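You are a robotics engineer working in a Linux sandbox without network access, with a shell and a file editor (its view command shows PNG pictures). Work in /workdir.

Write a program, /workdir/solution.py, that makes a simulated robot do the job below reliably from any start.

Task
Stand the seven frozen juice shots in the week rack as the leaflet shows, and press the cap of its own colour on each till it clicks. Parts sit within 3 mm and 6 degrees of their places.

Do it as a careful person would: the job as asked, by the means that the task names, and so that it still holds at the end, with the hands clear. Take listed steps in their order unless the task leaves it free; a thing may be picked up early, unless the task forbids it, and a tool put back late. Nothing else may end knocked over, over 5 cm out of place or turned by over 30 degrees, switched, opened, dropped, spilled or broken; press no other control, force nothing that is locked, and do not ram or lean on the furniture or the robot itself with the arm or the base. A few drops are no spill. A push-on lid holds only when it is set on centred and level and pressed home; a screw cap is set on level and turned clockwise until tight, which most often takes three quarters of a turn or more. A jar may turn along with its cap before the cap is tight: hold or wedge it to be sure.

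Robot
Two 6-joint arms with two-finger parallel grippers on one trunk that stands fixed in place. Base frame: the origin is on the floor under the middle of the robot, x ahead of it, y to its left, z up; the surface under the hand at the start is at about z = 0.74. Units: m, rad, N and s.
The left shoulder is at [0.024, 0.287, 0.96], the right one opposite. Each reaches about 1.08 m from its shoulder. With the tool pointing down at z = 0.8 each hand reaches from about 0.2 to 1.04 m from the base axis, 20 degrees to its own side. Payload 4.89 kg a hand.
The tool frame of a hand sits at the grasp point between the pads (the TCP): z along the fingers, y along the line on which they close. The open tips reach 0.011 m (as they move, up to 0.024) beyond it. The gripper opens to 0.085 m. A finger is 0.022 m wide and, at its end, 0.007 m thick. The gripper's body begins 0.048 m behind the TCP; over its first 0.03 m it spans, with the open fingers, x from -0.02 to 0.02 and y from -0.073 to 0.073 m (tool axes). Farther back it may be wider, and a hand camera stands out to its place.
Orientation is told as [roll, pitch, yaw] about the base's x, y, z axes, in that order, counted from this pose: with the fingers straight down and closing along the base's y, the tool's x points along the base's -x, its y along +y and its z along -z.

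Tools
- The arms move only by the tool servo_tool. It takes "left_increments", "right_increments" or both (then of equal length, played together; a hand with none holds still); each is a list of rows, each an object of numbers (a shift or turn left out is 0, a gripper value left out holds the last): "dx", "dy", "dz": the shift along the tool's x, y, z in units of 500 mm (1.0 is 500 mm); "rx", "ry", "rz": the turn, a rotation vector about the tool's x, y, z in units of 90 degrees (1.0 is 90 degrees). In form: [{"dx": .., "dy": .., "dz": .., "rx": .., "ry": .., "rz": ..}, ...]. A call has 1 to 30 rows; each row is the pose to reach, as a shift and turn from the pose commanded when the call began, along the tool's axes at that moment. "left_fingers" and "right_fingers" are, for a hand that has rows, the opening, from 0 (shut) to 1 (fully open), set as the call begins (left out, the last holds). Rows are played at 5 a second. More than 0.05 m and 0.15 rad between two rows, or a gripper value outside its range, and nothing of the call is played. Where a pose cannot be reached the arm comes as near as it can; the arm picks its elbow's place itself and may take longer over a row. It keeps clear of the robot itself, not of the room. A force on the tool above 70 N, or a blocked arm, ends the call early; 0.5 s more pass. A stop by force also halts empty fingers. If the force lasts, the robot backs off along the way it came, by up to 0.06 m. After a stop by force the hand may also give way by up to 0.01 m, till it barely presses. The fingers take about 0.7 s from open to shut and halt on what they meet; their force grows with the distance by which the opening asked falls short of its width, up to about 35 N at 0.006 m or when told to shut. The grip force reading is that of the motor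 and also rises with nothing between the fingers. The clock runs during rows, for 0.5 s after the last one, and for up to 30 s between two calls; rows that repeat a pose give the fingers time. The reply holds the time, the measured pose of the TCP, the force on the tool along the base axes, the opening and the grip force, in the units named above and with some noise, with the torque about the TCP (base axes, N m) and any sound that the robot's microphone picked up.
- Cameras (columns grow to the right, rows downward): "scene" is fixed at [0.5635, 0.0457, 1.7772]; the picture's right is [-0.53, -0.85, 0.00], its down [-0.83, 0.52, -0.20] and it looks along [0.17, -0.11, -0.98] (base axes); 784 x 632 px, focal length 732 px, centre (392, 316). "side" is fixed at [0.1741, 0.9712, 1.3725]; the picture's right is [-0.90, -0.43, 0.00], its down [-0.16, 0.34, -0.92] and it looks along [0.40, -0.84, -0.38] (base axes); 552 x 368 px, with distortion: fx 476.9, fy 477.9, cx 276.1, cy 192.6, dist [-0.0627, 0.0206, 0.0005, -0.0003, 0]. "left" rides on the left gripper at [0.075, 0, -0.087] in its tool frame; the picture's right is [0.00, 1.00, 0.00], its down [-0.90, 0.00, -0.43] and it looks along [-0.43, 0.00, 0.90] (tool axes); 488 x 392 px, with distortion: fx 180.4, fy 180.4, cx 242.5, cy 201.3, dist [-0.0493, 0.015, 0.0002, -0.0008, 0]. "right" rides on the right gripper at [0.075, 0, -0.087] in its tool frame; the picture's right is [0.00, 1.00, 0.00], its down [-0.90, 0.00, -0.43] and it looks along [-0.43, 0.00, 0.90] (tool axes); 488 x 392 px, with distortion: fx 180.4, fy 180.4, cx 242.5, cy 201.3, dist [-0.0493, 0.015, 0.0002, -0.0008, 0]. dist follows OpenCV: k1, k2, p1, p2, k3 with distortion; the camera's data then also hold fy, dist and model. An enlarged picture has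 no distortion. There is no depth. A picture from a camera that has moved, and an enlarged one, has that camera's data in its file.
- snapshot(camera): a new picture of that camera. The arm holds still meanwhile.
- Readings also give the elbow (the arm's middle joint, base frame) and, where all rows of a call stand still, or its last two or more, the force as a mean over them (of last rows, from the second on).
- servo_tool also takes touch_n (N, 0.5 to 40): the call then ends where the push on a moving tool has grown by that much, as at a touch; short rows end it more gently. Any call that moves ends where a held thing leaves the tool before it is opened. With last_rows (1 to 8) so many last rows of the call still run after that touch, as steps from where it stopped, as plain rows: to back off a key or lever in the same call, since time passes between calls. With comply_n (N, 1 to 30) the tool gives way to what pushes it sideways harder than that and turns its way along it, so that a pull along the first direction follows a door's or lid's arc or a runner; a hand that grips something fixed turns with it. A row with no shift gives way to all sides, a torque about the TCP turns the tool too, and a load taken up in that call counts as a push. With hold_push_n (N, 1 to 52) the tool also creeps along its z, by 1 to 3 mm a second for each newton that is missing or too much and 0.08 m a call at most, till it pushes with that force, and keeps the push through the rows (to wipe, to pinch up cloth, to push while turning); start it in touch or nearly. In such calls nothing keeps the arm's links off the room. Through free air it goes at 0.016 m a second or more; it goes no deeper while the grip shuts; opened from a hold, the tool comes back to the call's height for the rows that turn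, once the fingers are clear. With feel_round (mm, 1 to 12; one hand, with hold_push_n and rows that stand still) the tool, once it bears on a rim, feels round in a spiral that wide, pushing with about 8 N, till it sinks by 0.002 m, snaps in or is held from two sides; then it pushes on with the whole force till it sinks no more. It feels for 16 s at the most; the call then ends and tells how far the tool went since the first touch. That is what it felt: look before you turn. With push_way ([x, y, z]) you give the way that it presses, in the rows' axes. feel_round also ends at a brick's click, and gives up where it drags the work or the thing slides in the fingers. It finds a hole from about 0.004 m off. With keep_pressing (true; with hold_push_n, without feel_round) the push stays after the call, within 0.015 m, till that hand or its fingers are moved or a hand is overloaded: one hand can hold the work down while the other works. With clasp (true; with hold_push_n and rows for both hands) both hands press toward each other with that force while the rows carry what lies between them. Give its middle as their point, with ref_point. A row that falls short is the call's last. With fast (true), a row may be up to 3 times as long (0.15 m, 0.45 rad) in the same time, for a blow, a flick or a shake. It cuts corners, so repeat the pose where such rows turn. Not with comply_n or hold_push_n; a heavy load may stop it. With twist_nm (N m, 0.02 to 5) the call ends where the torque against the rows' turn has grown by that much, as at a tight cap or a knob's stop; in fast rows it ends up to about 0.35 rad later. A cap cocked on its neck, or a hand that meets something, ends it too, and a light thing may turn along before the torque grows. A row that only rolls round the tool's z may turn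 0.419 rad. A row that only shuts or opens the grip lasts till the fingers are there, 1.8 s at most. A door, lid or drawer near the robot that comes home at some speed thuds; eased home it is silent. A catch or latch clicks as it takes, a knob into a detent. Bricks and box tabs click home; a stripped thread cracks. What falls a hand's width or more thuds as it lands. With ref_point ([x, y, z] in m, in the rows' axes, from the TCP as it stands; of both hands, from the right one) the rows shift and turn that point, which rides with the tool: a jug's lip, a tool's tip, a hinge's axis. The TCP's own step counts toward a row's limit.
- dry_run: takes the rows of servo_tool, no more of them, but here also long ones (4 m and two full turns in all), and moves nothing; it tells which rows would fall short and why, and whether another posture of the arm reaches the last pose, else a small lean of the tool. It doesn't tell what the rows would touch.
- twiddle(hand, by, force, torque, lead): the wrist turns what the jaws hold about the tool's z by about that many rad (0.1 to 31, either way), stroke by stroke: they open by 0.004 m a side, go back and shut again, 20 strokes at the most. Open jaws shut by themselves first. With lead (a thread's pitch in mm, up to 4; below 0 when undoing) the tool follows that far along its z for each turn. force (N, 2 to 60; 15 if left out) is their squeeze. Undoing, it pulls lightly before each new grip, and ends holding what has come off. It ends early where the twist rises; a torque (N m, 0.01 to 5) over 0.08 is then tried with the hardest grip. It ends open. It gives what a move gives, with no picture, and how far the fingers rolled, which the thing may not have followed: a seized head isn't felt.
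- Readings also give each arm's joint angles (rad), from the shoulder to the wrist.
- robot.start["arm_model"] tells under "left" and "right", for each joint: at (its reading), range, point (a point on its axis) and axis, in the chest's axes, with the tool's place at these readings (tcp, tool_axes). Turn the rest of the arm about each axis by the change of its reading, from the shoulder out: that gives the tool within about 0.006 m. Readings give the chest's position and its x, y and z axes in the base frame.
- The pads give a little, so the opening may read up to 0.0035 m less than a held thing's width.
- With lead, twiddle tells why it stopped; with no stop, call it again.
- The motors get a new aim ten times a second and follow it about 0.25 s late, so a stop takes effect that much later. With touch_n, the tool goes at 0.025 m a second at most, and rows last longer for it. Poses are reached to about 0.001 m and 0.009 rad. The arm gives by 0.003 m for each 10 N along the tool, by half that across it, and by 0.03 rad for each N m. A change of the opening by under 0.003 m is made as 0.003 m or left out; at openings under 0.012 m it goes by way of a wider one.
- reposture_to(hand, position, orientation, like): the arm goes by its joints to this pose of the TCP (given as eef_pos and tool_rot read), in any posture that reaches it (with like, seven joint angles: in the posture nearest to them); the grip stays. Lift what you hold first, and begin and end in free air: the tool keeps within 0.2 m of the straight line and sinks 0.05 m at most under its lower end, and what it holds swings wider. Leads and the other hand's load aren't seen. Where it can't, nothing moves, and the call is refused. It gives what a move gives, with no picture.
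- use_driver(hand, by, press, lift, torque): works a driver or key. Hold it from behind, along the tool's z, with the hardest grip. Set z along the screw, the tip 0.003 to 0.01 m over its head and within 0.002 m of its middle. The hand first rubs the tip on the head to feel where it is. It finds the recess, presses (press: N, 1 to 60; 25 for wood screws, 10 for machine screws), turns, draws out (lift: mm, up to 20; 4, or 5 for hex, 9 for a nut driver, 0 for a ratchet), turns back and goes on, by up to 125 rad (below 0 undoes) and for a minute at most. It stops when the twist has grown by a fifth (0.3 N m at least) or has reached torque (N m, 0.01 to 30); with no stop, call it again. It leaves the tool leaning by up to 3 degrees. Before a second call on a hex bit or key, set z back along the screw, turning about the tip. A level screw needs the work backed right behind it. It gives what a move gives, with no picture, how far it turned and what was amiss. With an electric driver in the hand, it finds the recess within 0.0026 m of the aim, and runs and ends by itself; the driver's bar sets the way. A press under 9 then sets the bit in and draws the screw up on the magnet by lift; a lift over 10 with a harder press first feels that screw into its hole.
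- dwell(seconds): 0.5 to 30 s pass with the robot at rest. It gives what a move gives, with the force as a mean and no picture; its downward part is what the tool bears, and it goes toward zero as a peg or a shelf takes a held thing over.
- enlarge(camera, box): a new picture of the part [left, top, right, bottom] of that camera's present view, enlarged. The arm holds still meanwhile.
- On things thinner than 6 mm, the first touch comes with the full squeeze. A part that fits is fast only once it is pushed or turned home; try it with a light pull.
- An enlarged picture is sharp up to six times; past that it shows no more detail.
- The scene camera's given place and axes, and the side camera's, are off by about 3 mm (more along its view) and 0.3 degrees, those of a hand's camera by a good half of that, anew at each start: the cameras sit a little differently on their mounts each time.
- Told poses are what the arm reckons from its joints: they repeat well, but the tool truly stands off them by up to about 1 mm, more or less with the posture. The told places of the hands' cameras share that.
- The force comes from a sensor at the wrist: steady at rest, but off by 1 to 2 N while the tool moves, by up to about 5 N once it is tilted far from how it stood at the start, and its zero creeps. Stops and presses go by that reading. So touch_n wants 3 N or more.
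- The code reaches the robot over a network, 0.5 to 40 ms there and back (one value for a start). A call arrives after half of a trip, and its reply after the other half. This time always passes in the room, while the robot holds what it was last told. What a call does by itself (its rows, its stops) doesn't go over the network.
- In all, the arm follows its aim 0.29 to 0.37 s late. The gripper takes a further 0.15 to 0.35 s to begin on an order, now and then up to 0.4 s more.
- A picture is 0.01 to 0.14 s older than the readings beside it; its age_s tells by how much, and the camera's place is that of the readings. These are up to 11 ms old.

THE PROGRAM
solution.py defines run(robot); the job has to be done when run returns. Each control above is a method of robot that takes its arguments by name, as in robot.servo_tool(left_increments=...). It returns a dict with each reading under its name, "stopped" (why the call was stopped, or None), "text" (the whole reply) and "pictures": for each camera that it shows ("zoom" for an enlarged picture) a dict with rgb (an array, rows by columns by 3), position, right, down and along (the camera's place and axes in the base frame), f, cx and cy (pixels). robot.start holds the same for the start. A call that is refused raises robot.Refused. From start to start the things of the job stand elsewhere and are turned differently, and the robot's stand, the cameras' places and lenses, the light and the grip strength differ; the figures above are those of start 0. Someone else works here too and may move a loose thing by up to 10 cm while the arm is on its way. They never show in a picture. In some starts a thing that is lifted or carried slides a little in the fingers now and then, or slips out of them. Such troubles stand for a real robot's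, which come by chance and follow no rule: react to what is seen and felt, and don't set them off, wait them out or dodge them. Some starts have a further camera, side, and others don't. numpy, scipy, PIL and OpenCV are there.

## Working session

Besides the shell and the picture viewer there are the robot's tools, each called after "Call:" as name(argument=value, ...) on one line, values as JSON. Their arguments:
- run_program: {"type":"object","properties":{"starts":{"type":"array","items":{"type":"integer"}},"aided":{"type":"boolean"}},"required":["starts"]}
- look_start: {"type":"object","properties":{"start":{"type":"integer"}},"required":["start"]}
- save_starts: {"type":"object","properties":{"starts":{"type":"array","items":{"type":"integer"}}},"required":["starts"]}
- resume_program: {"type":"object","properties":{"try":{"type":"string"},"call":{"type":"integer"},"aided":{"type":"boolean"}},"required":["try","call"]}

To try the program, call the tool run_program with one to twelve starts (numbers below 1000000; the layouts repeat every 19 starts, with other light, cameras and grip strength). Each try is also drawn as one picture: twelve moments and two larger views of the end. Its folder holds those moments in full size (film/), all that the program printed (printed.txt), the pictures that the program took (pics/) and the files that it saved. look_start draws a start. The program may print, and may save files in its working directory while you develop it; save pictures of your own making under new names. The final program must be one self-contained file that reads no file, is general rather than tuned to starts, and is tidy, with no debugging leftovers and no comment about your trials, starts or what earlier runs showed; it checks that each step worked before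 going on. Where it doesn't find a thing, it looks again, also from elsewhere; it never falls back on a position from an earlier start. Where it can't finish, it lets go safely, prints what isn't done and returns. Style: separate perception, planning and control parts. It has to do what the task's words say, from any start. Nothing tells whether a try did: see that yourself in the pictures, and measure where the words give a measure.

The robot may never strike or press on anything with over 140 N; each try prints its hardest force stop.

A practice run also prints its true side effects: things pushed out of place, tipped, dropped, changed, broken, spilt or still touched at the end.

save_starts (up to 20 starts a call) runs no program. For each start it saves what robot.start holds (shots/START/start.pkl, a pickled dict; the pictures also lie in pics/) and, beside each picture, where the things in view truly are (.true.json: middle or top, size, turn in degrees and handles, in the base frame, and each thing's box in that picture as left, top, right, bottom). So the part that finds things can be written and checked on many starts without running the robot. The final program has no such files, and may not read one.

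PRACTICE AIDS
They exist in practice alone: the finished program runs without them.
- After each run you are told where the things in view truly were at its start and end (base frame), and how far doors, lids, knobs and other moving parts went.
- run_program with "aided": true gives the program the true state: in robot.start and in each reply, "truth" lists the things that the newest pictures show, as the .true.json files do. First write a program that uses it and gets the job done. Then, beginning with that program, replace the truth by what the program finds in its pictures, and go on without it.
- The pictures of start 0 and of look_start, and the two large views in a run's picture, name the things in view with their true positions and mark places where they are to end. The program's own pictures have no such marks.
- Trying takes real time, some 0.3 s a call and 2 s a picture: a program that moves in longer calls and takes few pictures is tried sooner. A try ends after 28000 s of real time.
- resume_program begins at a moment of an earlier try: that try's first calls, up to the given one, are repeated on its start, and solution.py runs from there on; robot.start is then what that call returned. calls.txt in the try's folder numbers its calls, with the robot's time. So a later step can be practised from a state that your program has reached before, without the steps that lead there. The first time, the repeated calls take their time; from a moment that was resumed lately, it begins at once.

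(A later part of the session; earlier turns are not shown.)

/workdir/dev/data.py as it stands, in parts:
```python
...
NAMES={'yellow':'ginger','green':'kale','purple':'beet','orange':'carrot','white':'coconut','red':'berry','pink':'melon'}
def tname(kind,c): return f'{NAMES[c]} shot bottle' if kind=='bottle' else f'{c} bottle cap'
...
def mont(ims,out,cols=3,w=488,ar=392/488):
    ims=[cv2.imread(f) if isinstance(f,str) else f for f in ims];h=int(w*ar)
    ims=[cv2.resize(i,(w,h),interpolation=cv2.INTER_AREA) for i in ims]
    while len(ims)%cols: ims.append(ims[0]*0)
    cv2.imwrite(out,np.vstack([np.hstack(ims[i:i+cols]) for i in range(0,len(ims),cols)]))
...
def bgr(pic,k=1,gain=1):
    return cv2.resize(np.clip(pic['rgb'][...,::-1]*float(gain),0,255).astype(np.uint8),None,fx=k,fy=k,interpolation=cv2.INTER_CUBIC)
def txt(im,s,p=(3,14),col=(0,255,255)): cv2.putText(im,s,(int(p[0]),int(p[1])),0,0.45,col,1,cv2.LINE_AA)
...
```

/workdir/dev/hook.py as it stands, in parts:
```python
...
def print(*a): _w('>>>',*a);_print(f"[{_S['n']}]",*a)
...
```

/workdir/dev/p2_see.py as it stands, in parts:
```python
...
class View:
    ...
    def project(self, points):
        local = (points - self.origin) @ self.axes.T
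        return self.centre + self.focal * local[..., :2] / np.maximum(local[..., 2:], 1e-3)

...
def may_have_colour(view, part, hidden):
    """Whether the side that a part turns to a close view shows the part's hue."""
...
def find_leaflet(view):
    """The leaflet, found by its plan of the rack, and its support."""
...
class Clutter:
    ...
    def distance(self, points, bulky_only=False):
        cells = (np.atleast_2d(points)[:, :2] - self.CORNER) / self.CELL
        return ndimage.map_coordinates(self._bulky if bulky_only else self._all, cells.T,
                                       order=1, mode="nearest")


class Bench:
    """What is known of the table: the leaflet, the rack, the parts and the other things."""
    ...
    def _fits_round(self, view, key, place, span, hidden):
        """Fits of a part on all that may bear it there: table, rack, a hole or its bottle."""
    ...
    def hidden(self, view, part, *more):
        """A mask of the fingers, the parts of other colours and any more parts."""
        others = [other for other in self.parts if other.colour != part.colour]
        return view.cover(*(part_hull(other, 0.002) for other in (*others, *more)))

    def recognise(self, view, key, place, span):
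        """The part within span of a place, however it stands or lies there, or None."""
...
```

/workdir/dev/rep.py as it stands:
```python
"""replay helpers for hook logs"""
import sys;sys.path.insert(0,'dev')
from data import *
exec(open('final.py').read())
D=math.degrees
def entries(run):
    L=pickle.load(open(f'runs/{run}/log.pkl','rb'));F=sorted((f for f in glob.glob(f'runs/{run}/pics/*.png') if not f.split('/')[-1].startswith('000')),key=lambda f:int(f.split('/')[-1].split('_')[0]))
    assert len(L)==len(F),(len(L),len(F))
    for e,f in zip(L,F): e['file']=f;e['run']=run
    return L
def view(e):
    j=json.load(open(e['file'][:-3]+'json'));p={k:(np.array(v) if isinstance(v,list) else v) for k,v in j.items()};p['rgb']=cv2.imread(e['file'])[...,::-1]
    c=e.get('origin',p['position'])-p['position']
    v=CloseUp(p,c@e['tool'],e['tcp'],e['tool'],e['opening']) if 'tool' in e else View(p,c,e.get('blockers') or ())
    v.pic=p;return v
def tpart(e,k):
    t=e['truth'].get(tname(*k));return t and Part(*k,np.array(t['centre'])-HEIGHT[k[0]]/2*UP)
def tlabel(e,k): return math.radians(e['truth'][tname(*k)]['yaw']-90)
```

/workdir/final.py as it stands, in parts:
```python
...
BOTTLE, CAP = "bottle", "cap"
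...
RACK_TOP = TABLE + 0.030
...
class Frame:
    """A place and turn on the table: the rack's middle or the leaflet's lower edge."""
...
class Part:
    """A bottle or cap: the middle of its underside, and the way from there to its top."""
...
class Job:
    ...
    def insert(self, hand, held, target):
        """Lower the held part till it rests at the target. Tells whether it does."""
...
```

Call:
run_program(starts=[100,101,102,103,104,105,106,107,108,109,110,111], aided=true)

```text
start 100: the program ran to its end; ended at 805 s after 386 calls; force stops 0; side effects: none; picture: runs/015_start100/film.png
truly, at the start (base frame, m): week rack middle [0.781, -0.029, 0.755], turned -89.0 degrees; ginger shot bottle middle [0.542, -0.081, 0.781], turned 53.0 degrees; kale shot bottle middle [0.472, 0.105, 0.781], turned 86.0 degrees; beet shot bottle middle [0.639, -0.01, 0.781], turned 23.0 degrees; carrot shot bottle middle [0.676, 0.173, 0.781], turned -50.0 degrees; coconut shot bottle middle [0.56, 0.096, 0.781], turned 147.0 degrees; berry shot bottle middle [0.839, 0.282, 0.781], turned 125.0 degrees; melon shot bottle middle [0.587, 0.172, 0.781], turned 73.0 degrees; yellow bottle cap middle [0.622, -0.201, 0.748], turned 92.0 degrees; green bottle cap middle [0.542, -0.364, 0.748], turned -91.0 degrees; purple bottle cap middle [0.69, -0.213, 0.748], turned 116.0 degrees; orange bottle cap middle [0.745, -0.3, 0.748], turned 109.0 degrees; white bottle cap middle [0.743, -0.443, 0.748], turned -146.0 degrees; red bottle cap middle [0.851, -0.378, 0.748], turned 117.0 degrees; pink bottle cap middle [0.663, -0.09, 0.748], turned -127.0 degrees; pulp cup middle [0.74, 0.318, 0.793], turned -90.0 degrees
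truly, at the end (base frame, m): week rack middle [0.782, -0.029, 0.755], turned -89.0 degrees; ginger shot bottle middle [0.815, 0.061, 0.789], turned -90.0 degrees; kale shot bottle middle [0.817, 0.002, 0.789], turned -89.0 degrees; beet shot bottle middle [0.818, -0.059, 0.789], turned -89.0 degrees; carrot shot bottle middle [0.817, -0.118, 0.789], turned -89.0 degrees; coconut shot bottle middle [0.756, 0.031, 0.789], turned -89.0 degrees; berry shot bottle middle [0.757, -0.029, 0.789], turned -86.0 degrees; melon shot bottle middle [0.758, -0.089, 0.789], turned -90.0 degrees; yellow bottle cap middle [0.815, 0.061, 0.825], turned 95.0 degrees; green bottle cap middle [0.817, 0.002, 0.825], turned -90.0 degrees; purple bottle cap middle [0.818, -0.059, 0.825], turned 117.0 degrees; orange bottle cap middle [0.817, -0.118, 0.825], turned 109.0 degrees; white bottle cap middle [0.756, 0.031, 0.825], turned -46.0 degrees; red bottle cap middle [0.757, -0.029, 0.825], turned 157.0 degrees; pink bottle cap middle [0.758, -0.089, 0.825], turned -127.0 degrees; hopper middle [0.615, 0.39, 0.766], turned -90.0 degrees
[118] yellow cap: it is not where it should be
[244] red bottle: it slipped out of the fingers
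[259] red bottle: it slipped out of the fingers
[386] All seven shots stand in the rack with their caps on.
[386] final 0.7/-1/36 0.7/0/36 0.8/0/36 1.6/0/36 1.0/0/36 1.1/3/36 1.1/-1/36

start 101: the program ran to its end; ended at 1041 s after 456 calls; force stops 0; side effects: none; picture: runs/015_start101/film.png
truly, at the start (base frame, m): week rack middle [0.904, -0.112, 0.755], turned -81.0 degrees; ginger shot bottle middle [0.701, -0.024, 0.781], turned 143.0 degrees; kale shot bottle middle [0.856, 0.223, 0.781], turned 171.0 degrees; beet shot bottle middle [0.913, 0.139, 0.781], turned -42.0 degrees; carrot shot bottle middle [0.997, 0.179, 0.781], turned 158.0 degrees; coconut shot bottle middle [0.664, 0.061, 0.781], turned -152.0 degrees; berry shot bottle middle [0.794, 0.255, 0.781], turned 168.0 degrees; melon shot bottle middle [0.783, 0.197, 0.781], turned 161.0 degrees; yellow bottle cap middle [0.875, -0.387, 0.748], turned -114.0 degrees; green bottle cap middle [0.67, -0.157, 0.748], turned 42.0 degrees; purple bottle cap middle [0.887, -0.3, 0.748], turned 125.0 degrees; orange bottle cap middle [0.748, -0.103, 0.748], turned -177.0 degrees; white bottle cap middle [0.61, -0.162, 0.748], turned 109.0 degrees; red bottle cap middle [0.784, 0.017, 0.748], turned -167.0 degrees; pink bottle cap middle [0.664, -0.095, 0.748], turned 177.0 degrees; hopper middle [0.765, 0.39, 0.766], turned -90.0 degrees
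truly, at the end (base frame, m): week rack middle [0.904, -0.112, 0.755], turned -81.0 degrees; ginger shot bottle middle [0.924, -0.017, 0.789], turned -81.0 degrees; kale shot bottle middle [0.933, -0.077, 0.789], turned -82.0 degrees; beet shot bottle middle [0.942, -0.136, 0.789], turned -83.0 degrees; carrot shot bottle middle [0.951, -0.196, 0.789], turned -82.0 degrees; coconut shot bottle middle [0.871, -0.057, 0.789], turned -79.0 degrees; berry shot bottle middle [0.879, -0.116, 0.789], turned -83.0 degrees; melon shot bottle middle [0.888, -0.175, 0.789], turned -80.0 degrees; yellow bottle cap middle [0.924, -0.017, 0.825], turned -68.0 degrees; green bottle cap middle [0.933, -0.077, 0.825], turned 32.0 degrees; purple bottle cap middle [0.942, -0.136, 0.825], turned 125.0 degrees; orange bottle cap middle [0.951, -0.196, 0.825], turned -128.0 degrees; white bottle cap middle [0.871, -0.057, 0.825], turned 108.0 degrees; red bottle cap middle [0.879, -0.116, 0.825], turned -167.0 degrees; pink bottle cap middle [0.888, -0.175, 0.825], turned 176.0 degrees; spout stopper middle [0.745, 0.492, 0.752], turned -90.0 degrees
[136] yellow cap: it is not where it should be
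[216] orange cap: it slipped out of the fingers
[456] All seven shots stand in the rack with their caps on.
[456] final 0.8/0/36 0.9/-1/36 1.3/-2/36 1.7/-1/36 0.5/2/36 1.3/-2/36 1.7/1/36

start 102: the program ran to its end; ended at 702 s after 343 calls; force stops 0; side effects: none; picture: runs/015_start102/film.png
truly, at the start (base frame, m): week rack middle [0.762, -0.048, 0.755], turned -91.0 degrees; ginger shot bottle middle [0.623, 0.175, 0.781], turned 28.0 degrees; kale shot bottle middle [0.736, 0.198, 0.781], turned 166.0 degrees; beet shot bottle middle [0.625, 0.043, 0.781], turned -40.0 degrees; carrot shot bottle middle [0.754, 0.122, 0.781], turned -21.0 degrees; coconut shot bottle middle [0.488, 0.115, 0.781], turned -36.0 degrees; berry shot bottle middle [0.753, 0.267, 0.781], turned -123.0 degrees; melon shot bottle middle [0.624, -0.165, 0.781], turned 151.0 degrees; yellow bottle cap middle [0.469, -0.06, 0.748], turned 42.0 degrees; green bottle cap middle [0.8, -0.22, 0.748], turned 138.0 degrees; purple bottle cap middle [0.659, -0.27, 0.748], turned -28.0 degrees; orange bottle cap middle [0.739, -0.31, 0.748], turned -84.0 degrees; white bottle cap middle [0.732, -0.259, 0.748], turned -175.0 degrees; red bottle cap middle [0.556, 0.13, 0.748], turned -33.0 degrees; pink bottle cap middle [0.55, -0.09, 0.748], turned -2.0 degrees; pulp cup middle [0.74, 0.368, 0.793], turned -90.0 degrees
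truly, at the end (base frame, m): week rack middle [0.762, -0.048, 0.755], turned -90.0 degrees; ginger shot bottle middle [0.799, 0.042, 0.789], turned -89.0 degrees; kale shot bottle middle [0.797, -0.017, 0.789], turned -91.0 degrees; beet shot bottle middle [0.796, -0.079, 0.789], turned -91.0 degrees; carrot shot bottle middle [0.797, -0.138, 0.789], turned -89.0 degrees; coconut shot bottle middle [0.738, 0.012, 0.789], turned -89.0 degrees; berry shot bottle middle [0.739, -0.048, 0.789], turned -88.0 degrees; melon shot bottle middle [0.738, -0.107, 0.789], turned -88.0 degrees; yellow bottle cap middle [0.799, 0.042, 0.825], turned 39.0 degrees; green bottle cap middle [0.797, -0.017, 0.825], turned 128.0 degrees; purple bottle cap middle [0.796, -0.079, 0.825], turned -75.0 degrees; orange bottle cap middle [0.797, -0.138, 0.825], turned -118.0 degrees; white bottle cap middle [0.738, 0.012, 0.825], turned -175.0 degrees; red bottle cap middle [0.739, -0.048, 0.825], turned -33.0 degrees; pink bottle cap middle [0.738, -0.107, 0.825], turned -2.0 degrees; hopper middle [0.615, 0.44, 0.766], turned -90.0 degrees
[147] purple cap: it is not where it should be
[231] red bottle: it slipped out of the fingers
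[343] All seven shots stand in the rack with their caps on.
[343] final 2.0/1/36 1.0/-1/36 1.4/-1/36 0.0/1/36 0.0/1/36 1.0/2/36 1.0/2/36

start 103: the program ran to its end; ended at 720 s after 349 calls; force stops 0; side effects: none; picture: runs/015_start103/film.png
truly, at the start (base frame, m): week rack middle [0.782, -0.107, 0.755], turned -87.0 degrees; ginger shot bottle middle [0.92, 0.231, 0.781], turned -154.0 degrees; kale shot bottle middle [0.705, 0.07, 0.781], turned 4.0 degrees; beet shot bottle middle [0.512, 0.029, 0.781], turned 142.0 degrees; carrot shot bottle middle [0.779, 0.223, 0.781], turned -107.0 degrees; coconut shot bottle middle [0.667, -0.202, 0.781], turned 142.0 degrees; berry shot bottle middle [0.476, 0.183, 0.781], turned 47.0 degrees; melon shot bottle middle [0.618, 0.062, 0.781], turned 151.0 degrees; yellow bottle cap middle [0.446, -0.147, 0.748], turned 144.0 degrees; green bottle cap middle [0.898, -0.34, 0.748], turned -169.0 degrees; purple bottle cap middle [0.649, -0.372, 0.748], turned 59.0 degrees; orange bottle cap middle [0.669, -0.319, 0.748], turned 100.0 degrees; white bottle cap middle [0.57, -0.129, 0.748], turned 86.0 degrees; red bottle cap middle [0.53, -0.238, 0.748], turned 149.0 degrees; pink bottle cap middle [0.65, -0.12, 0.748], turned -120.0 degrees; pulp cup middle [0.74, 0.318, 0.793], turned -90.0 degrees
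truly, at the end (base frame, m): week rack middle [0.782, -0.107, 0.755], turned -87.0 degrees; ginger shot bottle middle [0.813, -0.017, 0.789], turned -89.0 degrees; kale shot bottle middle [0.815, -0.076, 0.789], turned -86.0 degrees; beet shot bottle middle [0.819, -0.135, 0.789], turned -87.0 degrees; carrot shot bottle middle [0.823, -0.195, 0.789], turned -87.0 degrees; coconut shot bottle middle [0.755, -0.05, 0.789], turned -87.0 degrees; berry shot bottle middle [0.759, -0.109, 0.789], turned -87.0 degrees; melon shot bottle middle [0.761, -0.169, 0.789], turned -87.0 degrees; yellow bottle cap middle [0.813, -0.017, 0.825], turned 144.0 degrees; green bottle cap middle [0.815, -0.076, 0.825], turned -94.0 degrees; purple bottle cap middle [0.819, -0.135, 0.825], turned 60.0 degrees; orange bottle cap middle [0.823, -0.195, 0.825], turned 99.0 degrees; white bottle cap middle [0.755, -0.05, 0.825], turned 86.0 degrees; red bottle cap middle [0.759, -0.109, 0.825], turned 150.0 degrees; pink bottle cap middle [0.761, -0.169, 0.825], turned -120.0 degrees; hopper middle [0.615, 0.39, 0.766], turned -90.0 degrees
[349] All seven shots stand in the rack with their caps on.
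[349] final 1.9/-2/36 0.9/1/36 0.5/0/36 1.3/0/36 1.7/0/36 1.2/0/36 0.8/0/36

start 104: the program ran to its end; ended at 737 s after 365 calls; force stops 0; side effects: none; picture: runs/015_start104/film.png
truly, at the start (base frame, m): week rack middle [0.823, -0.018, 0.755], turned -88.0 degrees; ginger shot bottle middle [0.776, 0.299, 0.781], turned 101.0 degrees; kale shot bottle middle [0.605, -0.287, 0.781], turned -32.0 degrees; beet shot bottle middle [0.614, 0.281, 0.781], turned 71.0 degrees; carrot shot bottle middle [0.616, -0.064, 0.781], turned 40.0 degrees; coconut shot bottle middle [0.688, 0.224, 0.781], turned 22.0 degrees; berry shot bottle middle [0.75, 0.163, 0.781], turned 156.0 degrees; melon shot bottle middle [0.664, 0.037, 0.781], turned 146.0 degrees; yellow bottle cap middle [0.846, -0.366, 0.748], turned 76.0 degrees; green bottle cap middle [0.59, 0.064, 0.748], turned 5.0 degrees; purple bottle cap middle [0.668, 0.15, 0.748], turned -12.0 degrees; orange bottle cap middle [0.758, -0.231, 0.748], turned 5.0 degrees; white bottle cap middle [0.731, -0.32, 0.748], turned -108.0 degrees; red bottle cap middle [0.642, -0.132, 0.748], turned -2.0 degrees; pink bottle cap middle [0.7, -0.122, 0.748], turned -50.0 degrees; pulp cup middle [0.79, 0.368, 0.793], turned -90.0 degrees
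truly, at the end (base frame, m): week rack middle [0.823, -0.018, 0.755], turned -88.0 degrees; ginger shot bottle middle [0.855, 0.074, 0.789], turned -89.0 degrees; kale shot bottle middle [0.857, 0.015, 0.789], turned -88.0 degrees; beet shot bottle middle [0.858, -0.047, 0.789], turned -88.0 degrees; carrot shot bottle middle [0.86, -0.107, 0.789], turned -87.0 degrees; coconut shot bottle middle [0.798, 0.042, 0.789], turned -87.0 degrees; berry shot bottle middle [0.798, -0.019, 0.789], turned -89.0 degrees; melon shot bottle middle [0.801, -0.078, 0.789], turned -88.0 degrees; yellow bottle cap middle [0.855, 0.074, 0.825], turned 111.0 degrees; green bottle cap middle [0.857, 0.015, 0.825], turned 5.0 degrees; purple bottle cap middle [0.858, -0.047, 0.825], turned -13.0 degrees; orange bottle cap middle [0.86, -0.107, 0.825], turned 5.0 degrees; white bottle cap middle [0.798, 0.042, 0.825], turned -108.0 degrees; red bottle cap middle [0.798, -0.019, 0.825], turned -2.0 degrees; pink bottle cap middle [0.801, -0.078, 0.825], turned -51.0 degrees; hopper middle [0.665, 0.44, 0.766], turned -90.0 degrees
[32] yellow bottle: its label does not face the front
[365] All seven shots stand in the rack with their caps on.
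[365] final 0.8/-1/36 1.8/0/36 1.1/0/36 1.2/1/36 1.4/1/36 1.0/-1/36 0.8/0/36

start 105: the program ran to its end; ended at 692 s after 332 calls; force stops 0; side effects: none; picture: runs/015_start105/film.png
truly, at the start (base frame, m): week rack middle [0.803, -0.076, 0.755], turned -82.0 degrees; ginger shot bottle middle [0.608, -0.134, 0.781], turned 29.0 degrees; kale shot bottle middle [0.556, -0.043, 0.781], turned 108.0 degrees; beet shot bottle middle [0.73, 0.096, 0.781], turned -169.0 degrees; carrot shot bottle middle [0.759, 0.18, 0.781], turned -99.0 degrees; coconut shot bottle middle [0.583, 0.152, 0.781], turned -147.0 degrees; berry shot bottle middle [0.624, -0.062, 0.781], turned 90.0 degrees; melon shot bottle middle [0.676, -0.001, 0.781], turned -163.0 degrees; yellow bottle cap middle [0.678, -0.431, 0.748], turned -173.0 degrees; green bottle cap middle [0.718, -0.31, 0.748], turned -113.0 degrees; purple bottle cap middle [0.688, -0.368, 0.748], turned -58.0 degrees; orange bottle cap middle [0.533, -0.176, 0.748], turned -22.0 degrees; white bottle cap middle [0.792, -0.263, 0.748], turned -71.0 degrees; red bottle cap middle [0.827, -0.384, 0.748], turned 7.0 degrees; pink bottle cap middle [0.682, -0.201, 0.748], turned 135.0 degrees; pulp cup middle [0.79, 0.318, 0.793], turned -90.0 degrees
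truly, at the end (base frame, m): week rack middle [0.803, -0.076, 0.755], turned -82.0 degrees; ginger shot bottle middle [0.826, 0.018, 0.789], turned -81.0 degrees; kale shot bottle middle [0.834, -0.042, 0.789], turned -83.0 degrees; beet shot bottle middle [0.842, -0.101, 0.789], turned -82.0 degrees; carrot shot bottle middle [0.851, -0.16, 0.789], turned -81.0 degrees; coconut shot bottle middle [0.772, -0.019, 0.789], turned -81.0 degrees; berry shot bottle middle [0.78, -0.079, 0.789], turned -83.0 degrees; melon shot bottle middle [0.789, -0.138, 0.789], turned -82.0 degrees; yellow bottle cap middle [0.826, 0.018, 0.825], turned -98.0 degrees; green bottle cap middle [0.834, -0.042, 0.825], turned -112.0 degrees; purple bottle cap middle [0.842, -0.101, 0.825], turned -58.0 degrees; orange bottle cap middle [0.851, -0.16, 0.825], turned -22.0 degrees; white bottle cap middle [0.772, -0.019, 0.825], turned -72.0 degrees; red bottle cap middle [0.78, -0.079, 0.825], turned 57.0 degrees; pink bottle cap middle [0.789, -0.138, 0.825], turned 135.0 degrees; hopper middle [0.665, 0.39, 0.766], turned -90.0 degrees
[332] All seven shots stand in the rack with their caps on.
[332] final 0.9/1/36 0.8/-1/36 0.2/0/36 0.9/1/36 1.4/1/36 0.8/-1/36 1.6/0/36

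start 106: the program ran to its end; ended at 777 s after 366 calls; force stops 0; side effects: none; picture: runs/015_start106/film.png
truly, at the start (base frame, m): week rack middle [0.853, -0.021, 0.755], turned -96.0 degrees; ginger shot bottle middle [0.619, -0.047, 0.781], turned 57.0 degrees; kale shot bottle middle [0.974, 0.342, 0.781], turned 18.0 degrees; beet shot bottle middle [1.03, 0.24, 0.781], turned -20.0 degrees; carrot shot bottle middle [0.717, 0.039, 0.781], turned 124.0 degrees; coconut shot bottle middle [0.928, 0.249, 0.781], turned -152.0 degrees; berry shot bottle middle [0.653, 0.192, 0.781], turned 20.0 degrees; melon shot bottle middle [0.71, 0.18, 0.781], turned -91.0 degrees; yellow bottle cap middle [0.722, -0.223, 0.748], turned -159.0 degrees; green bottle cap middle [0.722, -0.096, 0.748], turned -79.0 degrees; purple bottle cap middle [0.697, -0.158, 0.748], turned -10.0 degrees; orange bottle cap middle [0.873, -0.206, 0.748], turned -80.0 degrees; white bottle cap middle [0.667, -0.233, 0.748], turned -50.0 degrees; red bottle cap middle [0.746, -0.282, 0.748], turned 157.0 degrees; pink bottle cap middle [0.955, -0.31, 0.748], turned -103.0 degrees; hopper middle [0.715, 0.44, 0.766], turned -90.0 degrees
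truly, at the end (base frame, m): week rack middle [0.853, -0.02, 0.755], turned -96.0 degrees; ginger shot bottle middle [0.898, 0.066, 0.789], turned -96.0 degrees; kale shot bottle middle [0.89, 0.005, 0.789], turned -96.0 degrees; beet shot bottle middle [0.884, -0.054, 0.789], turned -98.0 degrees; carrot shot bottle middle [0.877, -0.113, 0.789], turned -97.0 degrees; coconut shot bottle middle [0.837, 0.042, 0.789], turned -96.0 degrees; berry shot bottle middle [0.829, -0.018, 0.789], turned -99.0 degrees; melon shot bottle middle [0.822, -0.076, 0.789], turned -94.0 degrees; yellow bottle cap middle [0.898, 0.066, 0.825], turned -159.0 degrees; green bottle cap middle [0.89, 0.005, 0.825], turned -79.0 degrees; purple bottle cap middle [0.884, -0.054, 0.825], turned -9.0 degrees; orange bottle cap middle [0.877, -0.113, 0.825], turned -80.0 degrees; white bottle cap middle [0.837, 0.042, 0.825], turned -50.0 degrees; red bottle cap middle [0.829, -0.018, 0.825], turned 156.0 degrees; pink bottle cap middle [0.822, -0.076, 0.825], turned -103.0 degrees; hopper middle [0.715, 0.44, 0.766], turned -90.0 degrees
[316] red cap: it is not where it should be
[366] All seven shots stand in the rack with their caps on.
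[366] final 0.8/0/36 1.5/0/36 0.8/-2/36 1.4/-1/36 1.6/0/36 0.5/-3/36 1.4/2/36

start 107: the program ran to its end; ended at 708 s after 336 calls; force stops 0; side effects: none; picture: runs/015_start107/film.png
truly, at the start (base frame, m): week rack middle [0.836, -0.017, 0.755], turned -92.0 degrees; ginger shot bottle middle [0.587, 0.176, 0.781], turned 56.0 degrees; kale shot bottle middle [0.684, 0.136, 0.781], turned 16.0 degrees; beet shot bottle middle [0.843, 0.144, 0.781], turned 175.0 degrees; carrot shot bottle middle [0.553, 0.043, 0.781], turned -62.0 degrees; coconut shot bottle middle [0.608, -0.03, 0.781], turned -83.0 degrees; berry shot bottle middle [0.631, 0.309, 0.781], turned 108.0 degrees; melon shot bottle middle [0.774, 0.18, 0.781], turned 114.0 degrees; yellow bottle cap middle [0.835, -0.315, 0.748], turned -62.0 degrees; green bottle cap middle [0.653, -0.114, 0.748], turned -30.0 degrees; purple bottle cap middle [0.711, 0.221, 0.748], turned -25.0 degrees; orange bottle cap middle [0.949, -0.278, 0.748], turned -175.0 degrees; white bottle cap middle [0.694, 0.073, 0.748], turned -86.0 degrees; red bottle cap middle [0.732, -0.314, 0.748], turned 131.0 degrees; pink bottle cap middle [0.881, -0.195, 0.748], turned 41.0 degrees; hopper middle [0.715, 0.44, 0.766], turned -90.0 degrees
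truly, at the end (base frame, m): week rack middle [0.836, -0.017, 0.755], turned -92.0 degrees; ginger shot bottle middle [0.875, 0.072, 0.789], turned -92.0 degrees; kale shot bottle middle [0.873, 0.012, 0.789], turned -92.0 degrees; beet shot bottle middle [0.871, -0.047, 0.789], turned -91.0 degrees; carrot shot bottle middle [0.869, -0.108, 0.789], turned -93.0 degrees; coconut shot bottle middle [0.815, 0.043, 0.789], turned -90.0 degrees; berry shot bottle middle [0.812, -0.016, 0.789], turned -93.0 degrees; melon shot bottle middle [0.811, -0.076, 0.789], turned -91.0 degrees; yellow bottle cap middle [0.875, 0.072, 0.825], turned -62.0 degrees; green bottle cap middle [0.873, 0.012, 0.825], turned -29.0 degrees; purple bottle cap middle [0.871, -0.047, 0.825], turned -25.0 degrees; orange bottle cap middle [0.869, -0.108, 0.825], turned -175.0 degrees; white bottle cap middle [0.815, 0.043, 0.825], turned -86.0 degrees; red bottle cap middle [0.812, -0.016, 0.825], turned 131.0 degrees; pink bottle cap middle [0.811, -0.076, 0.825], turned 41.0 degrees; hopper middle [0.715, 0.44, 0.766], turned -90.0 degrees
[336] All seven shots stand in the rack with their caps on.
[336] final 0.9/0/36 1.0/0/36 1.6/1/36 1.2/-1/36 1.2/2/36 0.2/-1/36 1.1/1/36

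start 108: the program ran to its end; ended at 703 s after 337 calls; force stops 0; side effects: none; picture: runs/015_start108/film.png
truly, at the start (base frame, m): week rack middle [0.788, -0.029, 0.755], turned -83.0 degrees; ginger shot bottle middle [0.596, 0.074, 0.781], turned 29.0 degrees; kale shot bottle middle [0.656, -0.053, 0.781], turned 53.0 degrees; beet shot bottle middle [0.88, 0.234, 0.781], turned -172.0 degrees; carrot shot bottle middle [0.49, 0.04, 0.781], turned -128.0 degrees; coconut shot bottle middle [0.574, -0.085, 0.781], turned -106.0 degrees; berry shot bottle middle [0.598, 0.19, 0.781], turned 104.0 degrees; melon shot bottle middle [0.659, 0.147, 0.781], turned -76.0 degrees; yellow bottle cap middle [0.932, -0.291, 0.748], turned -175.0 degrees; green bottle cap middle [0.672, 0.021, 0.748], turned -88.0 degrees; purple bottle cap middle [0.834, -0.365, 0.748], turned -2.0 degrees; orange bottle cap middle [0.614, -0.163, 0.748], turned -178.0 degrees; white bottle cap middle [0.589, -0.27, 0.748], turned -34.0 degrees; red bottle cap middle [0.799, -0.25, 0.748], turned -37.0 degrees; pink bottle cap middle [0.753, -0.379, 0.748], turned 106.0 degrees; pulp cup middle [0.79, 0.368, 0.793], turned -90.0 degrees
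truly, at the end (base frame, m): week rack middle [0.788, -0.029, 0.755], turned -83.0 degrees; ginger shot bottle middle [0.811, 0.063, 0.789], turned -82.0 degrees; kale shot bottle middle [0.819, 0.005, 0.789], turned -83.0 degrees; beet shot bottle middle [0.825, -0.054, 0.789], turned -85.0 degrees; carrot shot bottle middle [0.833, -0.115, 0.789], turned -83.0 degrees; coconut shot bottle middle [0.757, 0.028, 0.789], turned -82.0 degrees; berry shot bottle middle [0.764, -0.031, 0.789], turned -84.0 degrees; melon shot bottle middle [0.771, -0.092, 0.789], turned -82.0 degrees; yellow bottle cap middle [0.811, 0.063, 0.825], turned -175.0 degrees; green bottle cap middle [0.819, 0.005, 0.825], turned -88.0 degrees; purple bottle cap middle [0.825, -0.054, 0.825], turned -2.0 degrees; orange bottle cap middle [0.833, -0.115, 0.825], turned -168.0 degrees; white bottle cap middle [0.757, 0.028, 0.825], turned -34.0 degrees; red bottle cap middle [0.764, -0.031, 0.825], turned -36.0 degrees; pink bottle cap middle [0.771, -0.092, 0.825], turned 141.0 degrees; hopper middle [0.665, 0.44, 0.766], turned -90.0 degrees
[321] pink cap: it is not where it should be
[337] All seven shots stand in the rack with their caps on.
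[337] final 1.8/1/36 0.1/0/36 1.5/-2/36 1.2/0/36 0.4/1/36 0.9/-1/36 0.7/1/36

start 109: the program ran to its end; ended at 729 s after 357 calls; force stops 0; side effects: none; picture: runs/015_start109/film.png
truly, at the start (base frame, m): week rack middle [0.757, -0.045, 0.755], turned -96.0 degrees; ginger shot bottle middle [0.57, 0.268, 0.781], turned -142.0 degrees; kale shot bottle middle [0.74, 0.185, 0.781], turned 156.0 degrees; beet shot bottle middle [0.582, 0.33, 0.781], turned 163.0 degrees; carrot shot bottle middle [0.807, 0.193, 0.781], turned -100.0 degrees; coconut shot bottle middle [0.58, 0.101, 0.781], turned 152.0 degrees; berry shot bottle middle [0.602, 0.175, 0.781], turned -74.0 degrees; melon shot bottle middle [0.633, 0.028, 0.781], turned 108.0 degrees; yellow bottle cap middle [0.783, -0.314, 0.748], turned 172.0 degrees; green bottle cap middle [0.539, -0.097, 0.748], turned -59.0 degrees; purple bottle cap middle [0.771, -0.227, 0.748], turned 10.0 degrees; orange bottle cap middle [0.642, -0.234, 0.748], turned 154.0 degrees; white bottle cap middle [0.478, -0.154, 0.748], turned -90.0 degrees; red bottle cap middle [0.626, -0.045, 0.748], turned -153.0 degrees; pink bottle cap middle [0.687, -0.338, 0.748], turned -87.0 degrees; pulp cup middle [0.74, 0.368, 0.793], turned -90.0 degrees
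truly, at the end (base frame, m): week rack middle [0.758, -0.045, 0.755], turned -96.0 degrees; ginger shot bottle middle [0.803, 0.041, 0.789], turned -95.0 degrees; kale shot bottle middle [0.797, -0.019, 0.789], turned -95.0 degrees; beet shot bottle middle [0.79, -0.079, 0.789], turned -94.0 degrees; carrot shot bottle middle [0.784, -0.139, 0.789], turned -95.0 degrees; coconut shot bottle middle [0.741, 0.017, 0.789], turned -95.0 degrees; berry shot bottle middle [0.734, -0.043, 0.789], turned -95.0 degrees; melon shot bottle middle [0.728, -0.103, 0.789], turned -96.0 degrees; yellow bottle cap middle [0.803, 0.041, 0.825], turned 170.0 degrees; green bottle cap middle [0.797, -0.019, 0.825], turned -59.0 degrees; purple bottle cap middle [0.79, -0.079, 0.825], turned 10.0 degrees; orange bottle cap middle [0.784, -0.139, 0.825], turned 153.0 degrees; white bottle cap middle [0.741, 0.017, 0.825], turned -90.0 degrees; red bottle cap middle [0.734, -0.043, 0.825], turned -151.0 degrees; pink bottle cap middle [0.728, -0.103, 0.825], turned -86.0 degrees; hopper middle [0.615, 0.44, 0.766], turned -90.0 degrees
[114] yellow cap: it is not where it should be
[320] red cap: it did not click
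[357] All seven shots stand in the rack with their caps on.
[357] final 0.8/1/36 1.1/1/36 0.6/2/36 1.0/1/36 0.6/1/36 0.5/1/36 0.8/0/36

start 110: the program ran to its end; ended at 725 s after 346 calls; force stops 0; side effects: none; picture: runs/015_start110/film.png
truly, at the start (base frame, m): week rack middle [0.716, -0.107, 0.755], turned 92.0 degrees; ginger shot bottle middle [0.688, 0.127, 0.781], turned 86.0 degrees; kale shot bottle middle [0.575, 0.011, 0.781], turned -124.0 degrees; beet shot bottle middle [0.705, 0.214, 0.781], turned -133.0 degrees; carrot shot bottle middle [0.58, -0.076, 0.781], turned 130.0 degrees; coconut shot bottle middle [0.515, 0.14, 0.781], turned -3.0 degrees; berry shot bottle middle [0.884, 0.225, 0.781], turned -135.0 degrees; melon shot bottle middle [0.635, 0.213, 0.781], turned -55.0 degrees; yellow bottle cap middle [0.692, -0.296, 0.748], turned -139.0 degrees; green bottle cap middle [0.445, -0.272, 0.748], turned 146.0 degrees; purple bottle cap middle [0.516, -0.223, 0.748], turned 113.0 degrees; orange bottle cap middle [0.635, -0.436, 0.748], turned -4.0 degrees; white bottle cap middle [0.548, -0.152, 0.748], turned 63.0 degrees; red bottle cap middle [0.504, -0.082, 0.748], turned -171.0 degrees; pink bottle cap middle [0.603, -0.313, 0.748], turned 25.0 degrees; pulp cup middle [0.69, 0.318, 0.793], turned -90.0 degrees
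truly, at the end (base frame, m): week rack middle [0.717, -0.107, 0.755], turned 92.0 degrees; ginger shot bottle middle [0.685, -0.198, 0.789], turned 91.0 degrees; kale shot bottle middle [0.681, -0.138, 0.789], turned 93.0 degrees; beet shot bottle middle [0.681, -0.079, 0.789], turned 92.0 degrees; carrot shot bottle middle [0.679, -0.019, 0.789], turned 92.0 degrees; coconut shot bottle middle [0.742, -0.167, 0.789], turned 89.0 degrees; berry shot bottle middle [0.741, -0.107, 0.789], turned 92.0 degrees; melon shot bottle middle [0.738, -0.046, 0.789], turned 89.0 degrees; yellow bottle cap middle [0.685, -0.198, 0.825], turned -156.0 degrees; green bottle cap middle [0.681, -0.138, 0.825], turned 146.0 degrees; purple bottle cap middle [0.681, -0.079, 0.825], turned 113.0 degrees; orange bottle cap middle [0.679, -0.019, 0.825], turned 81.0 degrees; white bottle cap middle [0.742, -0.167, 0.825], turned 63.0 degrees; red bottle cap middle [0.741, -0.107, 0.825], turned -171.0 degrees; pink bottle cap middle [0.738, -0.046, 0.825], turned 25.0 degrees; hopper middle [0.565, 0.39, 0.766], turned -90.0 degrees
[114] yellow cap: it is not where it should be
[346] All seven shots stand in the rack with their caps on.
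[346] final 0.2/-1/36 2.1/1/36 0.8/0/36 0.7/0/36 1.4/-3/36 0.8/0/36 0.9/-3/36

start 111: the program ran to its end; ended at 733 s after 334 calls; force stops 0; side effects: none; picture: runs/015_start111/film.png
truly, at the start (base frame, m): week rack middle [0.832, -0.016, 0.755], turned -92.0 degrees; ginger shot bottle middle [0.638, 0.039, 0.781], turned 73.0 degrees; kale shot bottle middle [0.49, 0.187, 0.781], turned 101.0 degrees; beet shot bottle middle [0.777, 0.145, 0.781], turned 94.0 degrees; carrot shot bottle middle [0.557, 0.035, 0.781], turned -26.0 degrees; coconut shot bottle middle [0.846, 0.207, 0.781], turned 105.0 degrees; berry shot bottle middle [0.947, 0.247, 0.781], turned -49.0 degrees; melon shot bottle middle [0.631, 0.182, 0.781], turned 158.0 degrees; yellow bottle cap middle [0.857, -0.183, 0.748], turned 29.0 degrees; green bottle cap middle [0.68, -0.23, 0.748], turned 48.0 degrees; purple bottle cap middle [0.599, -0.329, 0.748], turned 28.0 degrees; orange bottle cap middle [0.665, -0.134, 0.748], turned -159.0 degrees; white bottle cap middle [0.611, -0.213, 0.748], turned 13.0 degrees; red bottle cap middle [0.733, -0.085, 0.748], turned -89.0 degrees; pink bottle cap middle [0.783, -0.188, 0.748], turned -160.0 degrees; hopper middle [0.665, 0.44, 0.766], turned -90.0 degrees
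truly, at the end (base frame, m): week rack middle [0.833, -0.016, 0.755], turned -92.0 degrees; ginger shot bottle middle [0.872, 0.072, 0.789], turned -92.0 degrees; kale shot bottle middle [0.868, 0.012, 0.789], turned -93.0 degrees; beet shot bottle middle [0.867, -0.048, 0.789], turned -91.0 degrees; carrot shot bottle middle [0.865, -0.107, 0.789], turned -92.0 degrees; coconut shot bottle middle [0.811, 0.044, 0.789], turned -91.0 degrees; berry shot bottle middle [0.81, -0.015, 0.789], turned -92.0 degrees; melon shot bottle middle [0.807, -0.076, 0.789], turned -92.0 degrees; yellow bottle cap middle [0.872, 0.072, 0.825], turned 15.0 degrees; green bottle cap middle [0.868, 0.012, 0.825], turned 49.0 degrees; purple bottle cap middle [0.867, -0.048, 0.825], turned 28.0 degrees; orange bottle cap middle [0.865, -0.107, 0.825], turned -159.0 degrees; white bottle cap middle [0.811, 0.044, 0.825], turned 13.0 degrees; red bottle cap middle [0.81, -0.015, 0.825], turned -74.0 degrees; pink bottle cap middle [0.807, -0.076, 0.825], turned -169.0 degrees; hopper middle [0.665, 0.44, 0.766], turned -90.0 degrees
[334] All seven shots stand in the rack with their caps on.
[334] final 1.1/0/36 1.3/-1/36 0.8/1/36 0.2/0/36 0.8/1/36 1.0/0/36 0.9/0/36
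```

```bash
cd /workdir; awk -F'[][]' '$2>=298 && $2<=336' runs/015_start109/trace.txt | cut -c1-190; echo; awk -F'[][]' '$2>=200 && $2<=330' runs/015_start101/trace.txt | cut -c1-150 | head -70
```

```text
[298]   confirm 0.005 standing 0.69 d(-0.9 0.0 0.0) err(-0.9 -0.4 0.0)
[301] red cap t=797
[304]   recognise red cap 0.02 standing 0.77 lying 0.44 bore 0.17 err(-0.2 -0.6 0.0)
[304]  hop right tilt 0>0 yaw 30>30 cost 0.7 seat True
[306]   confirm 0.012 standing 0.75 d(-0.2 0.0 0.0) err(-0.4 -0.6 0.0)
[308]   confirm 0.005 standing 0.73 d(0.4 0.2 0.0) err(0.0 -0.4 0.0)
[312]   held held 0.72 standing 0.80 err(1.4 0.5 -2.1) seat err(0.4 -0.3) REL(-1.0 -0.8)
[314]   insert True miss (-0.9 -0.6 -0.2)
[320] >>> red cap: it did not click
[322] red cap t=849
[324]   recognise red cap 0.02 standing 0.54 lying 0.58 standing 0.66 bore 0.09 err(1.7 0.3 -1.0)
[327]    !  ['heard: snap'] F [-2.8, 0.0, 29.7] [0.7374, -0.0428, 0.8571]
[331]   confirm 0.005 standing 0.70 d(-0.6 -0.2 0.0) err(1.2 0.1 0.0)
[335] pink cap t=875

[201]   insert True miss (-0.6 -0.1 -0.9)
[202]    !  ['heard: snap'] F [0.6, -2.4, 15.7] [0.9389, -0.1379, 0.8443]
[206]   confirm 0.005 standing 0.70 d(-0.6 0.8 0.0) err(-0.7 0.5 0.0)
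[208] orange cap t=601
[210]   recognise orange cap 0.02 standing 0.69 lying 0.45 bore 0.16 err(-0.6 0.7 0.0)
[210]  hop right tilt 10>10 yaw 20>20 cost 1.1 seat True
[212]   confirm 0.012 standing 0.68 d(0.0 0.2 0.0) err(-0.6 0.9 0.0)
[214]   confirm 0.005 standing 0.67 d(-0.4 -0.4 0.0) err(-1.0 0.6 0.0)
[216]    ! stopped in row 7 (right hand): the held thing left the tool; the commanded pose is now the ['heard: thud'] F [1.1, -0.9, -1.2] [0.7442, -0.
[216] >>> orange cap: it slipped out of the fingers
[218]   survey MISSING orange cap
[218] orange cap t=640
[220]   recognise orange cap 0.028 standing 0.73 lying 0.54 bore 0.85 AXIS [-0. -0. -1.] err(-0.9 -0.0 0.0) TILT180
[222]   confirm 0.005 standing 0.71 d(0.8 0.4 0.0) err(-0.1 0.4 0.0) TILT180
[222]  hop right tilt -42>48 yaw -10>45 cost 2.0 seat False
[224]   confirm 0.012 standing 0.77 d(-0.4 0.4 0.0) err(-0.5 0.7 0.0) TILT180
[228]   confirm 0.005 standing 0.77 d(-0.2 -0.8 0.0) err(-0.7 -0.0 0.0) TILT180
[233]    lower 0.1346 4.0 touch [ 0.727  -0.1728  0.7665]
[237] orange cap t=689
[239]   recognise orange cap 0.02 standing 0.34 lying 0.71 bore 0.76 AXIS [0.73 0.69 0.  ] err(-0.6 0.6 0.0) TILT89
[241]   confirm 0.005 lying 0.79 d(0.3 0.5 0.0) err(-0.4 1.3 0.0) TILT89
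[241]  hop right tilt 32>-58 yaw -136>-50 cost 3.2 seat False
[244]   confirm 0.012 lying 0.71 d(1.6 -1.0 0.0) err(1.1 0.3 0.0) TILT89
[249]   confirm 0.005 lying 0.78 d(0.2 0.4 0.0) err(1.3 0.6 0.0) TILT89
[254]    lower 0.1350 4.0 touch [ 0.749  -0.1917  0.765 ]
[258] orange cap t=744
[261]   recognise orange cap 0.02 standing 0.69 lying 0.42 bore 0.11 err(0.0 0.8 0.0)
[261]  hop right tilt 10>10 yaw 15>15 cost 1.1 seat True
[265]   confirm 0.012 standing 0.67 d(-0.7 -0.4 0.0) err(-0.7 0.4 0.0)
[267]   confirm 0.005 standing 0.66 d(-0.6 -0.4 0.0) err(-1.3 0.1 0.0)
[271]   held held 0.65 standing 0.73 err(-0.3 0.4 0.5) seat err(-0.1 0.7) REL(0.2 0.3)
[274]   insert True miss (0.0 -0.0 -2.0)
[275]    !  ['heard: snap'] F [-1.6, -1.1, 15.1] [0.9495, -0.1961, 0.8447]
[279]   confirm 0.005 standing 0.66 d(-0.7 -0.2 0.0) err(-0.8 0.5 0.0)
[281] white bottle t=800
[284]   recognise white bottle 0.02 standing 0.45 lying 0.31 err(-0.1 0.9 0.0) lab -1 doubt 2
[284]  hop right tilt 0>0 yaw -45>27 cost 0.2 seat True
[287]   confirm 0.012 standing 0.48 d(-0.2 0.0 0.0) err(-0.3 0.9 0.0) lab -2 doubt 2
[291]   confirm 0.005 standing 0.50 d(-0.2 0.2 0.0) err(-0.4 1.1 0.0) lab -1 doubt 1
[295]   held held 0.59 rack 0.72 hole 0.82 err(-0.9 0.3 -0.3) lab -1 seat err(-0.7 0.4) REL(0.2 0.1)
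[300]   insert True miss (-0.6 -0.2 0.1)
[304]   confirm 0.005 standing 0.61 d(1.1 1.1 0.0) err(0.3 1.1 0.0) lab -1 doubt 2
[306] red bottle t=860
[309]   recognise red bottle 0.02 standing 0.70 lying 0.38 err(-0.0 1.0 0.0) lab -2 doubt 2
[309]  hop left tilt 0>0 yaw -105>7 cost 0.3 seat False
[311]   confirm 0.012 standing 0.68 d(-0.4 -0.6 0.0) err(-0.4 0.4 0.0) lab -2 doubt 2
[314]   confirm 0.005 standing 0.66 d(0.0 0.2 0.0) err(-0.4 0.6 0.0) lab -1 doubt 2
[318]    lower 0.1158 4.0 touch [0.7203 0.0995 0.8034]
[323] red bottle t=907
[325]   recognise red bottle 0.02 standing 0.70 lying 0.35 err(-0.6 0.2 0.0) lab -2 doubt 2
[325]  hop right tilt 10>10 yaw 40>40 cost 0.5 seat True
[329]   confirm 0.012 standing 0.66 d(-0.6 -0.6 0.0) err(-1.1 -0.4 0.0) lab -0 doubt 1
```

```bash
cd /workdir; awk -F'[][]' '$2>=225 && $2<=285' runs/015_start100/trace.txt | cut -c1-170; echo; awk -F'[][]' '$2>=215 && $2<=250' runs/015_start102/trace.txt | cut -c1-170;  sed -n 298,330p runs/015_start109/calls.txt | cut -c1-200
```

```text
[226]   insert True miss (0.8 -0.0 -0.4)
[230]   confirm 0.005 standing 0.56 d(0.0 0.2 0.0) err(1.3 0.8 0.0) lab 0 doubt 1
[232] red bottle t=598
[235]   recognise red bottle 0.02 standing 0.74 lying 0.30 err(0.2 1.1 0.0) lab -50 doubt 83
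[237]   confirm 0.006 standing 0.73 d(-1.5 -0.4 0.0) err(-1.2 0.7 0.0) lab 1 doubt 1
[237]  hop left tilt 0>0 yaw -55>90 cost 1.4 seat True
[239]   confirm 0.012 standing 0.71 d(1.7 -0.2 0.0) err(0.4 0.5 0.0) lab -0 doubt 2
[242]   confirm 0.005 standing 0.68 d(-0.2 -0.4 0.0) err(0.2 0.1 0.0) lab -0 doubt 2
[244]    ! stopped in row 5 (left hand): the held thing left the tool; the commanded pose is now the  [] F [0.1, -0.1, -0.3] [0.8392, 0.2823, 0.8969]
[244] >>> red bottle: it slipped out of the fingers
[246] red bottle t=638
[248]   recognise red bottle 0.02 standing 0.74 lying 0.30 err(-0.2 0.5 0.0) lab -50 doubt 83
[250]   confirm 0.006 standing 0.73 d(-1.3 -0.2 0.0) err(-1.5 0.3 0.0) lab 1 doubt 1
[250]  hop left tilt 0>0 yaw 125>-90 cost 1.5 seat True
[252]   confirm 0.012 standing 0.73 d(0.2 -0.2 0.0) err(-1.3 0.1 0.0) lab 1 doubt 1
[257]   confirm 0.005 standing 0.69 d(-0.2 0.2 0.0) err(-1.5 0.3 0.0) lab 1 doubt 1
[259]    ! stopped in row 5 (left hand): the held thing left the tool; the commanded pose is now the  [] F [0.5, -0.3, 0.1] [0.8368, 0.2812, 0.902]
[259] >>> red bottle: it slipped out of the fingers
[261] red bottle t=675
[263]   recognise red bottle 0.02 standing 0.74 lying 0.31 err(-0.1 -0.1 0.0) lab -52 doubt 83
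[265]   confirm 0.006 standing 0.72 d(-1.5 -0.2 0.0) err(-1.6 -0.2 0.0) lab 0 doubt 2
[265]  hop left tilt 0>0 yaw -80>62 cost 1.8 seat True
[268]   confirm 0.012 standing 0.71 d(1.3 -0.2 0.0) err(-0.3 -0.4 0.0) lab -0 doubt 2
[271]   confirm 0.005 standing 0.69 d(0.0 0.0 0.0) err(-0.3 -0.4 0.0) lab -0 doubt 1
[276]   held held 0.69 rack 0.85 hole 0.86 err(-1.0 0.5 0.5) lab -0 seat err(-0.9 1.2) REL(0.0 0.6)
[281]   insert True miss (-0.4 0.9 -0.5)
[285]   confirm 0.005 standing 0.73 d(-0.7 0.2 0.0) err(-0.7 0.9 0.0) lab -3 doubt 2

[217]   confirm 0.005 standing 0.61 d(1.1 0.2 0.0) err(1.1 -0.0 0.0) lab -0 doubt 2
[219] red bottle t=591
[221]   recognise red bottle 0.02 standing 0.72 lying 0.38 err(0.3 -0.2 0.0) lab 0 doubt 6
[223]   confirm 0.006 standing 0.72 d(-0.2 0.0 0.0) err(0.1 -0.2 0.0) lab -2 doubt 2
[223]  hop left tilt 0>0 yaw -65>-31 cost 0.7 seat True
[225]   confirm 0.012 standing 0.71 d(0.0 -0.4 0.0) err(0.1 -0.6 0.0) lab -0 doubt 2
[229]   confirm 0.005 standing 0.69 d(-0.6 0.0 0.0) err(-0.5 -0.6 0.0) lab -0 doubt 0
[231]    ! stopped in row 5 (left hand): the held thing left the tool; the commanded pose is now the  [] F [0.3, -0.3, 0.4] [0.7525, 0.2663, 0.8862]
[231] >>> red bottle: it slipped out of the fingers
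[233] red bottle t=625
[235]   recognise red bottle 0.02 standing 0.73 lying 0.38 err(-0.4 0.0 0.0) lab 0 doubt 6
[237]   confirm 0.006 standing 0.72 d(0.0 0.6 0.0) err(-0.4 0.6 0.0) lab -1 doubt 2
[237]  hop left tilt 0>0 yaw -40>-8 cost 1.0 seat True
[239]   confirm 0.012 standing 0.71 d(0.0 -0.4 0.0) err(-0.4 0.2 0.0) lab -1 doubt 2
[243]   confirm 0.005 standing 0.69 d(-0.4 -0.2 0.0) err(-0.8 -0.0 0.0) lab 0 doubt 1
[247]   held held 0.72 rack 0.73 hole 0.85 err(0.0 0.4 0.2) lab -2 seat err(-0.1 1.2) REL(-0.2 0.8)
298 613.9 s enlarge
299 617.6 s servo_tool
300 618.7 s servo_tool
301 618.7 s snapshot
302 628.2 s servo_tool
303 629.3 s servo_tool
304 629.3 s enlarge
305 631.0 s servo_tool
306 631.0 s enlarge
307 637.0 s servo_tool
308 637.0 s enlarge
309 639.2 s servo_tool
310 641.2 s servo_tool
311 643.1 s servo_tool
312 643.1 s enlarge
313 644.9 s servo_tool
314 647.0 s servo_tool
315 649.1 s servo_tool
316 650.6 s servo_tool
317 652.0 s servo_tool
318 653.5 s servo_tool
319 655.4 s servo_tool
320 656.8 s servo_tool
321 660.4 s servo_tool
322 660.4 s snapshot
323 669.4 s servo_tool
324 669.5 s enlarge
325 671.9 s servo_tool
326 674.4 s servo_tool
327 677.1 s servo_tool
328 678.2 s servo_tool
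329 679.2 s servo_tool
330 681.5 s servo_tool
```

```bash
cd /workdir; cat > dev/t43.py <<'E'
import sys;sys.path.insert(0,'dev')
from rep import *
COL7=list(NAMES)
L=entries('014_start16');S=[e for e in L if e.get('tag')=='survey'];leaflet,_=find_leaflet(view(S[1]))
ims=[];key=(CAP,'red')
for e in L:
    if e['n']<441 or 'tool' not in e: continue
    c=e['truth']['red bottle cap'];p=np.array(c['centre'])
    if abs(p[0]-0.835)>0.01: continue
    v=view(e);px=v.project(p)
    if not(30<px[0]<v.rgb.shape[1]-30 and 30<px[1]<v.rgb.shape[0]-30): continue
    t=e['truth']['week rack'];b=Bench(leaflet,Frame(*t['centre'][:2],math.radians(t['yaw'])),COL7)
    b.placed={k for k in b.keys if e['truth'][tname(*k)]['centre'][2]>(0.82 if k[0]==CAP else 0.785) and abs(e['truth'][tname(*k)]['centre'][0]-0.85)<0.1}
    place=p*(1,1,0)+(0.02,-0.015,RACK_TOP)
    h=b.hidden(v,Part(*key,place))
    F=sorted(b._fits_round(v,key,place,0.055,h),key=lambda f:-f[1])
    tr=[(round(s,2),may_have_colour(v,q,h)) for q,s in F if distance(q.middle,p)<0.004]
    r=b.recognise(v,key,place,0.055)
    print(e['n'],len(b.placed),np.round(v.origin-p,3),'true fits',tr,'res',r and (np.round(1000*(r.middle-p),1),np.round(r.axis,1)),flush=True)
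    im=bgr(v.pic);txt(im,str(e['n']));cv2.circle(im,tuple(int(x) for x in px),4,(255,255,0));ims.append(im)
    if len(ims)==12: break
mont(ims,'v/hem.png',4,400)
E
python3 dev/t43.py
```

```text
443 12 [-0.134  0.057  0.186] true fits [] res None
446 12 [ 0.023 -0.204  0.188] true fits [] res (array([ 11. , -32.5,   7. ]), array([1. , 0.1, 0. ]))
450 12 [-0.118  0.007  0.189] true fits [] res None
452 12 [-0.1   -0.109  0.165] true fits [] res None
526 12 [-0.132  0.057  0.186] true fits [] res (array([-17.7,  37.7,   0. ]), array([0., 0., 1.]))
533 12 [-0.119  0.009  0.188] true fits [] res None
535 12 [-0.039 -0.049  0.188] true fits [(np.float32(0.42), np.True_)] res None
609 12 [-0.134  0.058  0.184] true fits [] res None
611 12 [-0.146  0.07   0.162] true fits [] res None
618 12 [-0.12   0.009  0.188] true fits [] res None
620 12 [-0.039 -0.048  0.188] true fits [] res None
685 13 [-0.089 -0.065  0.208] true fits [] res (array([-23.4,  35.4,   7. ]), array([-0.4, -0.9,  0. ]))
```

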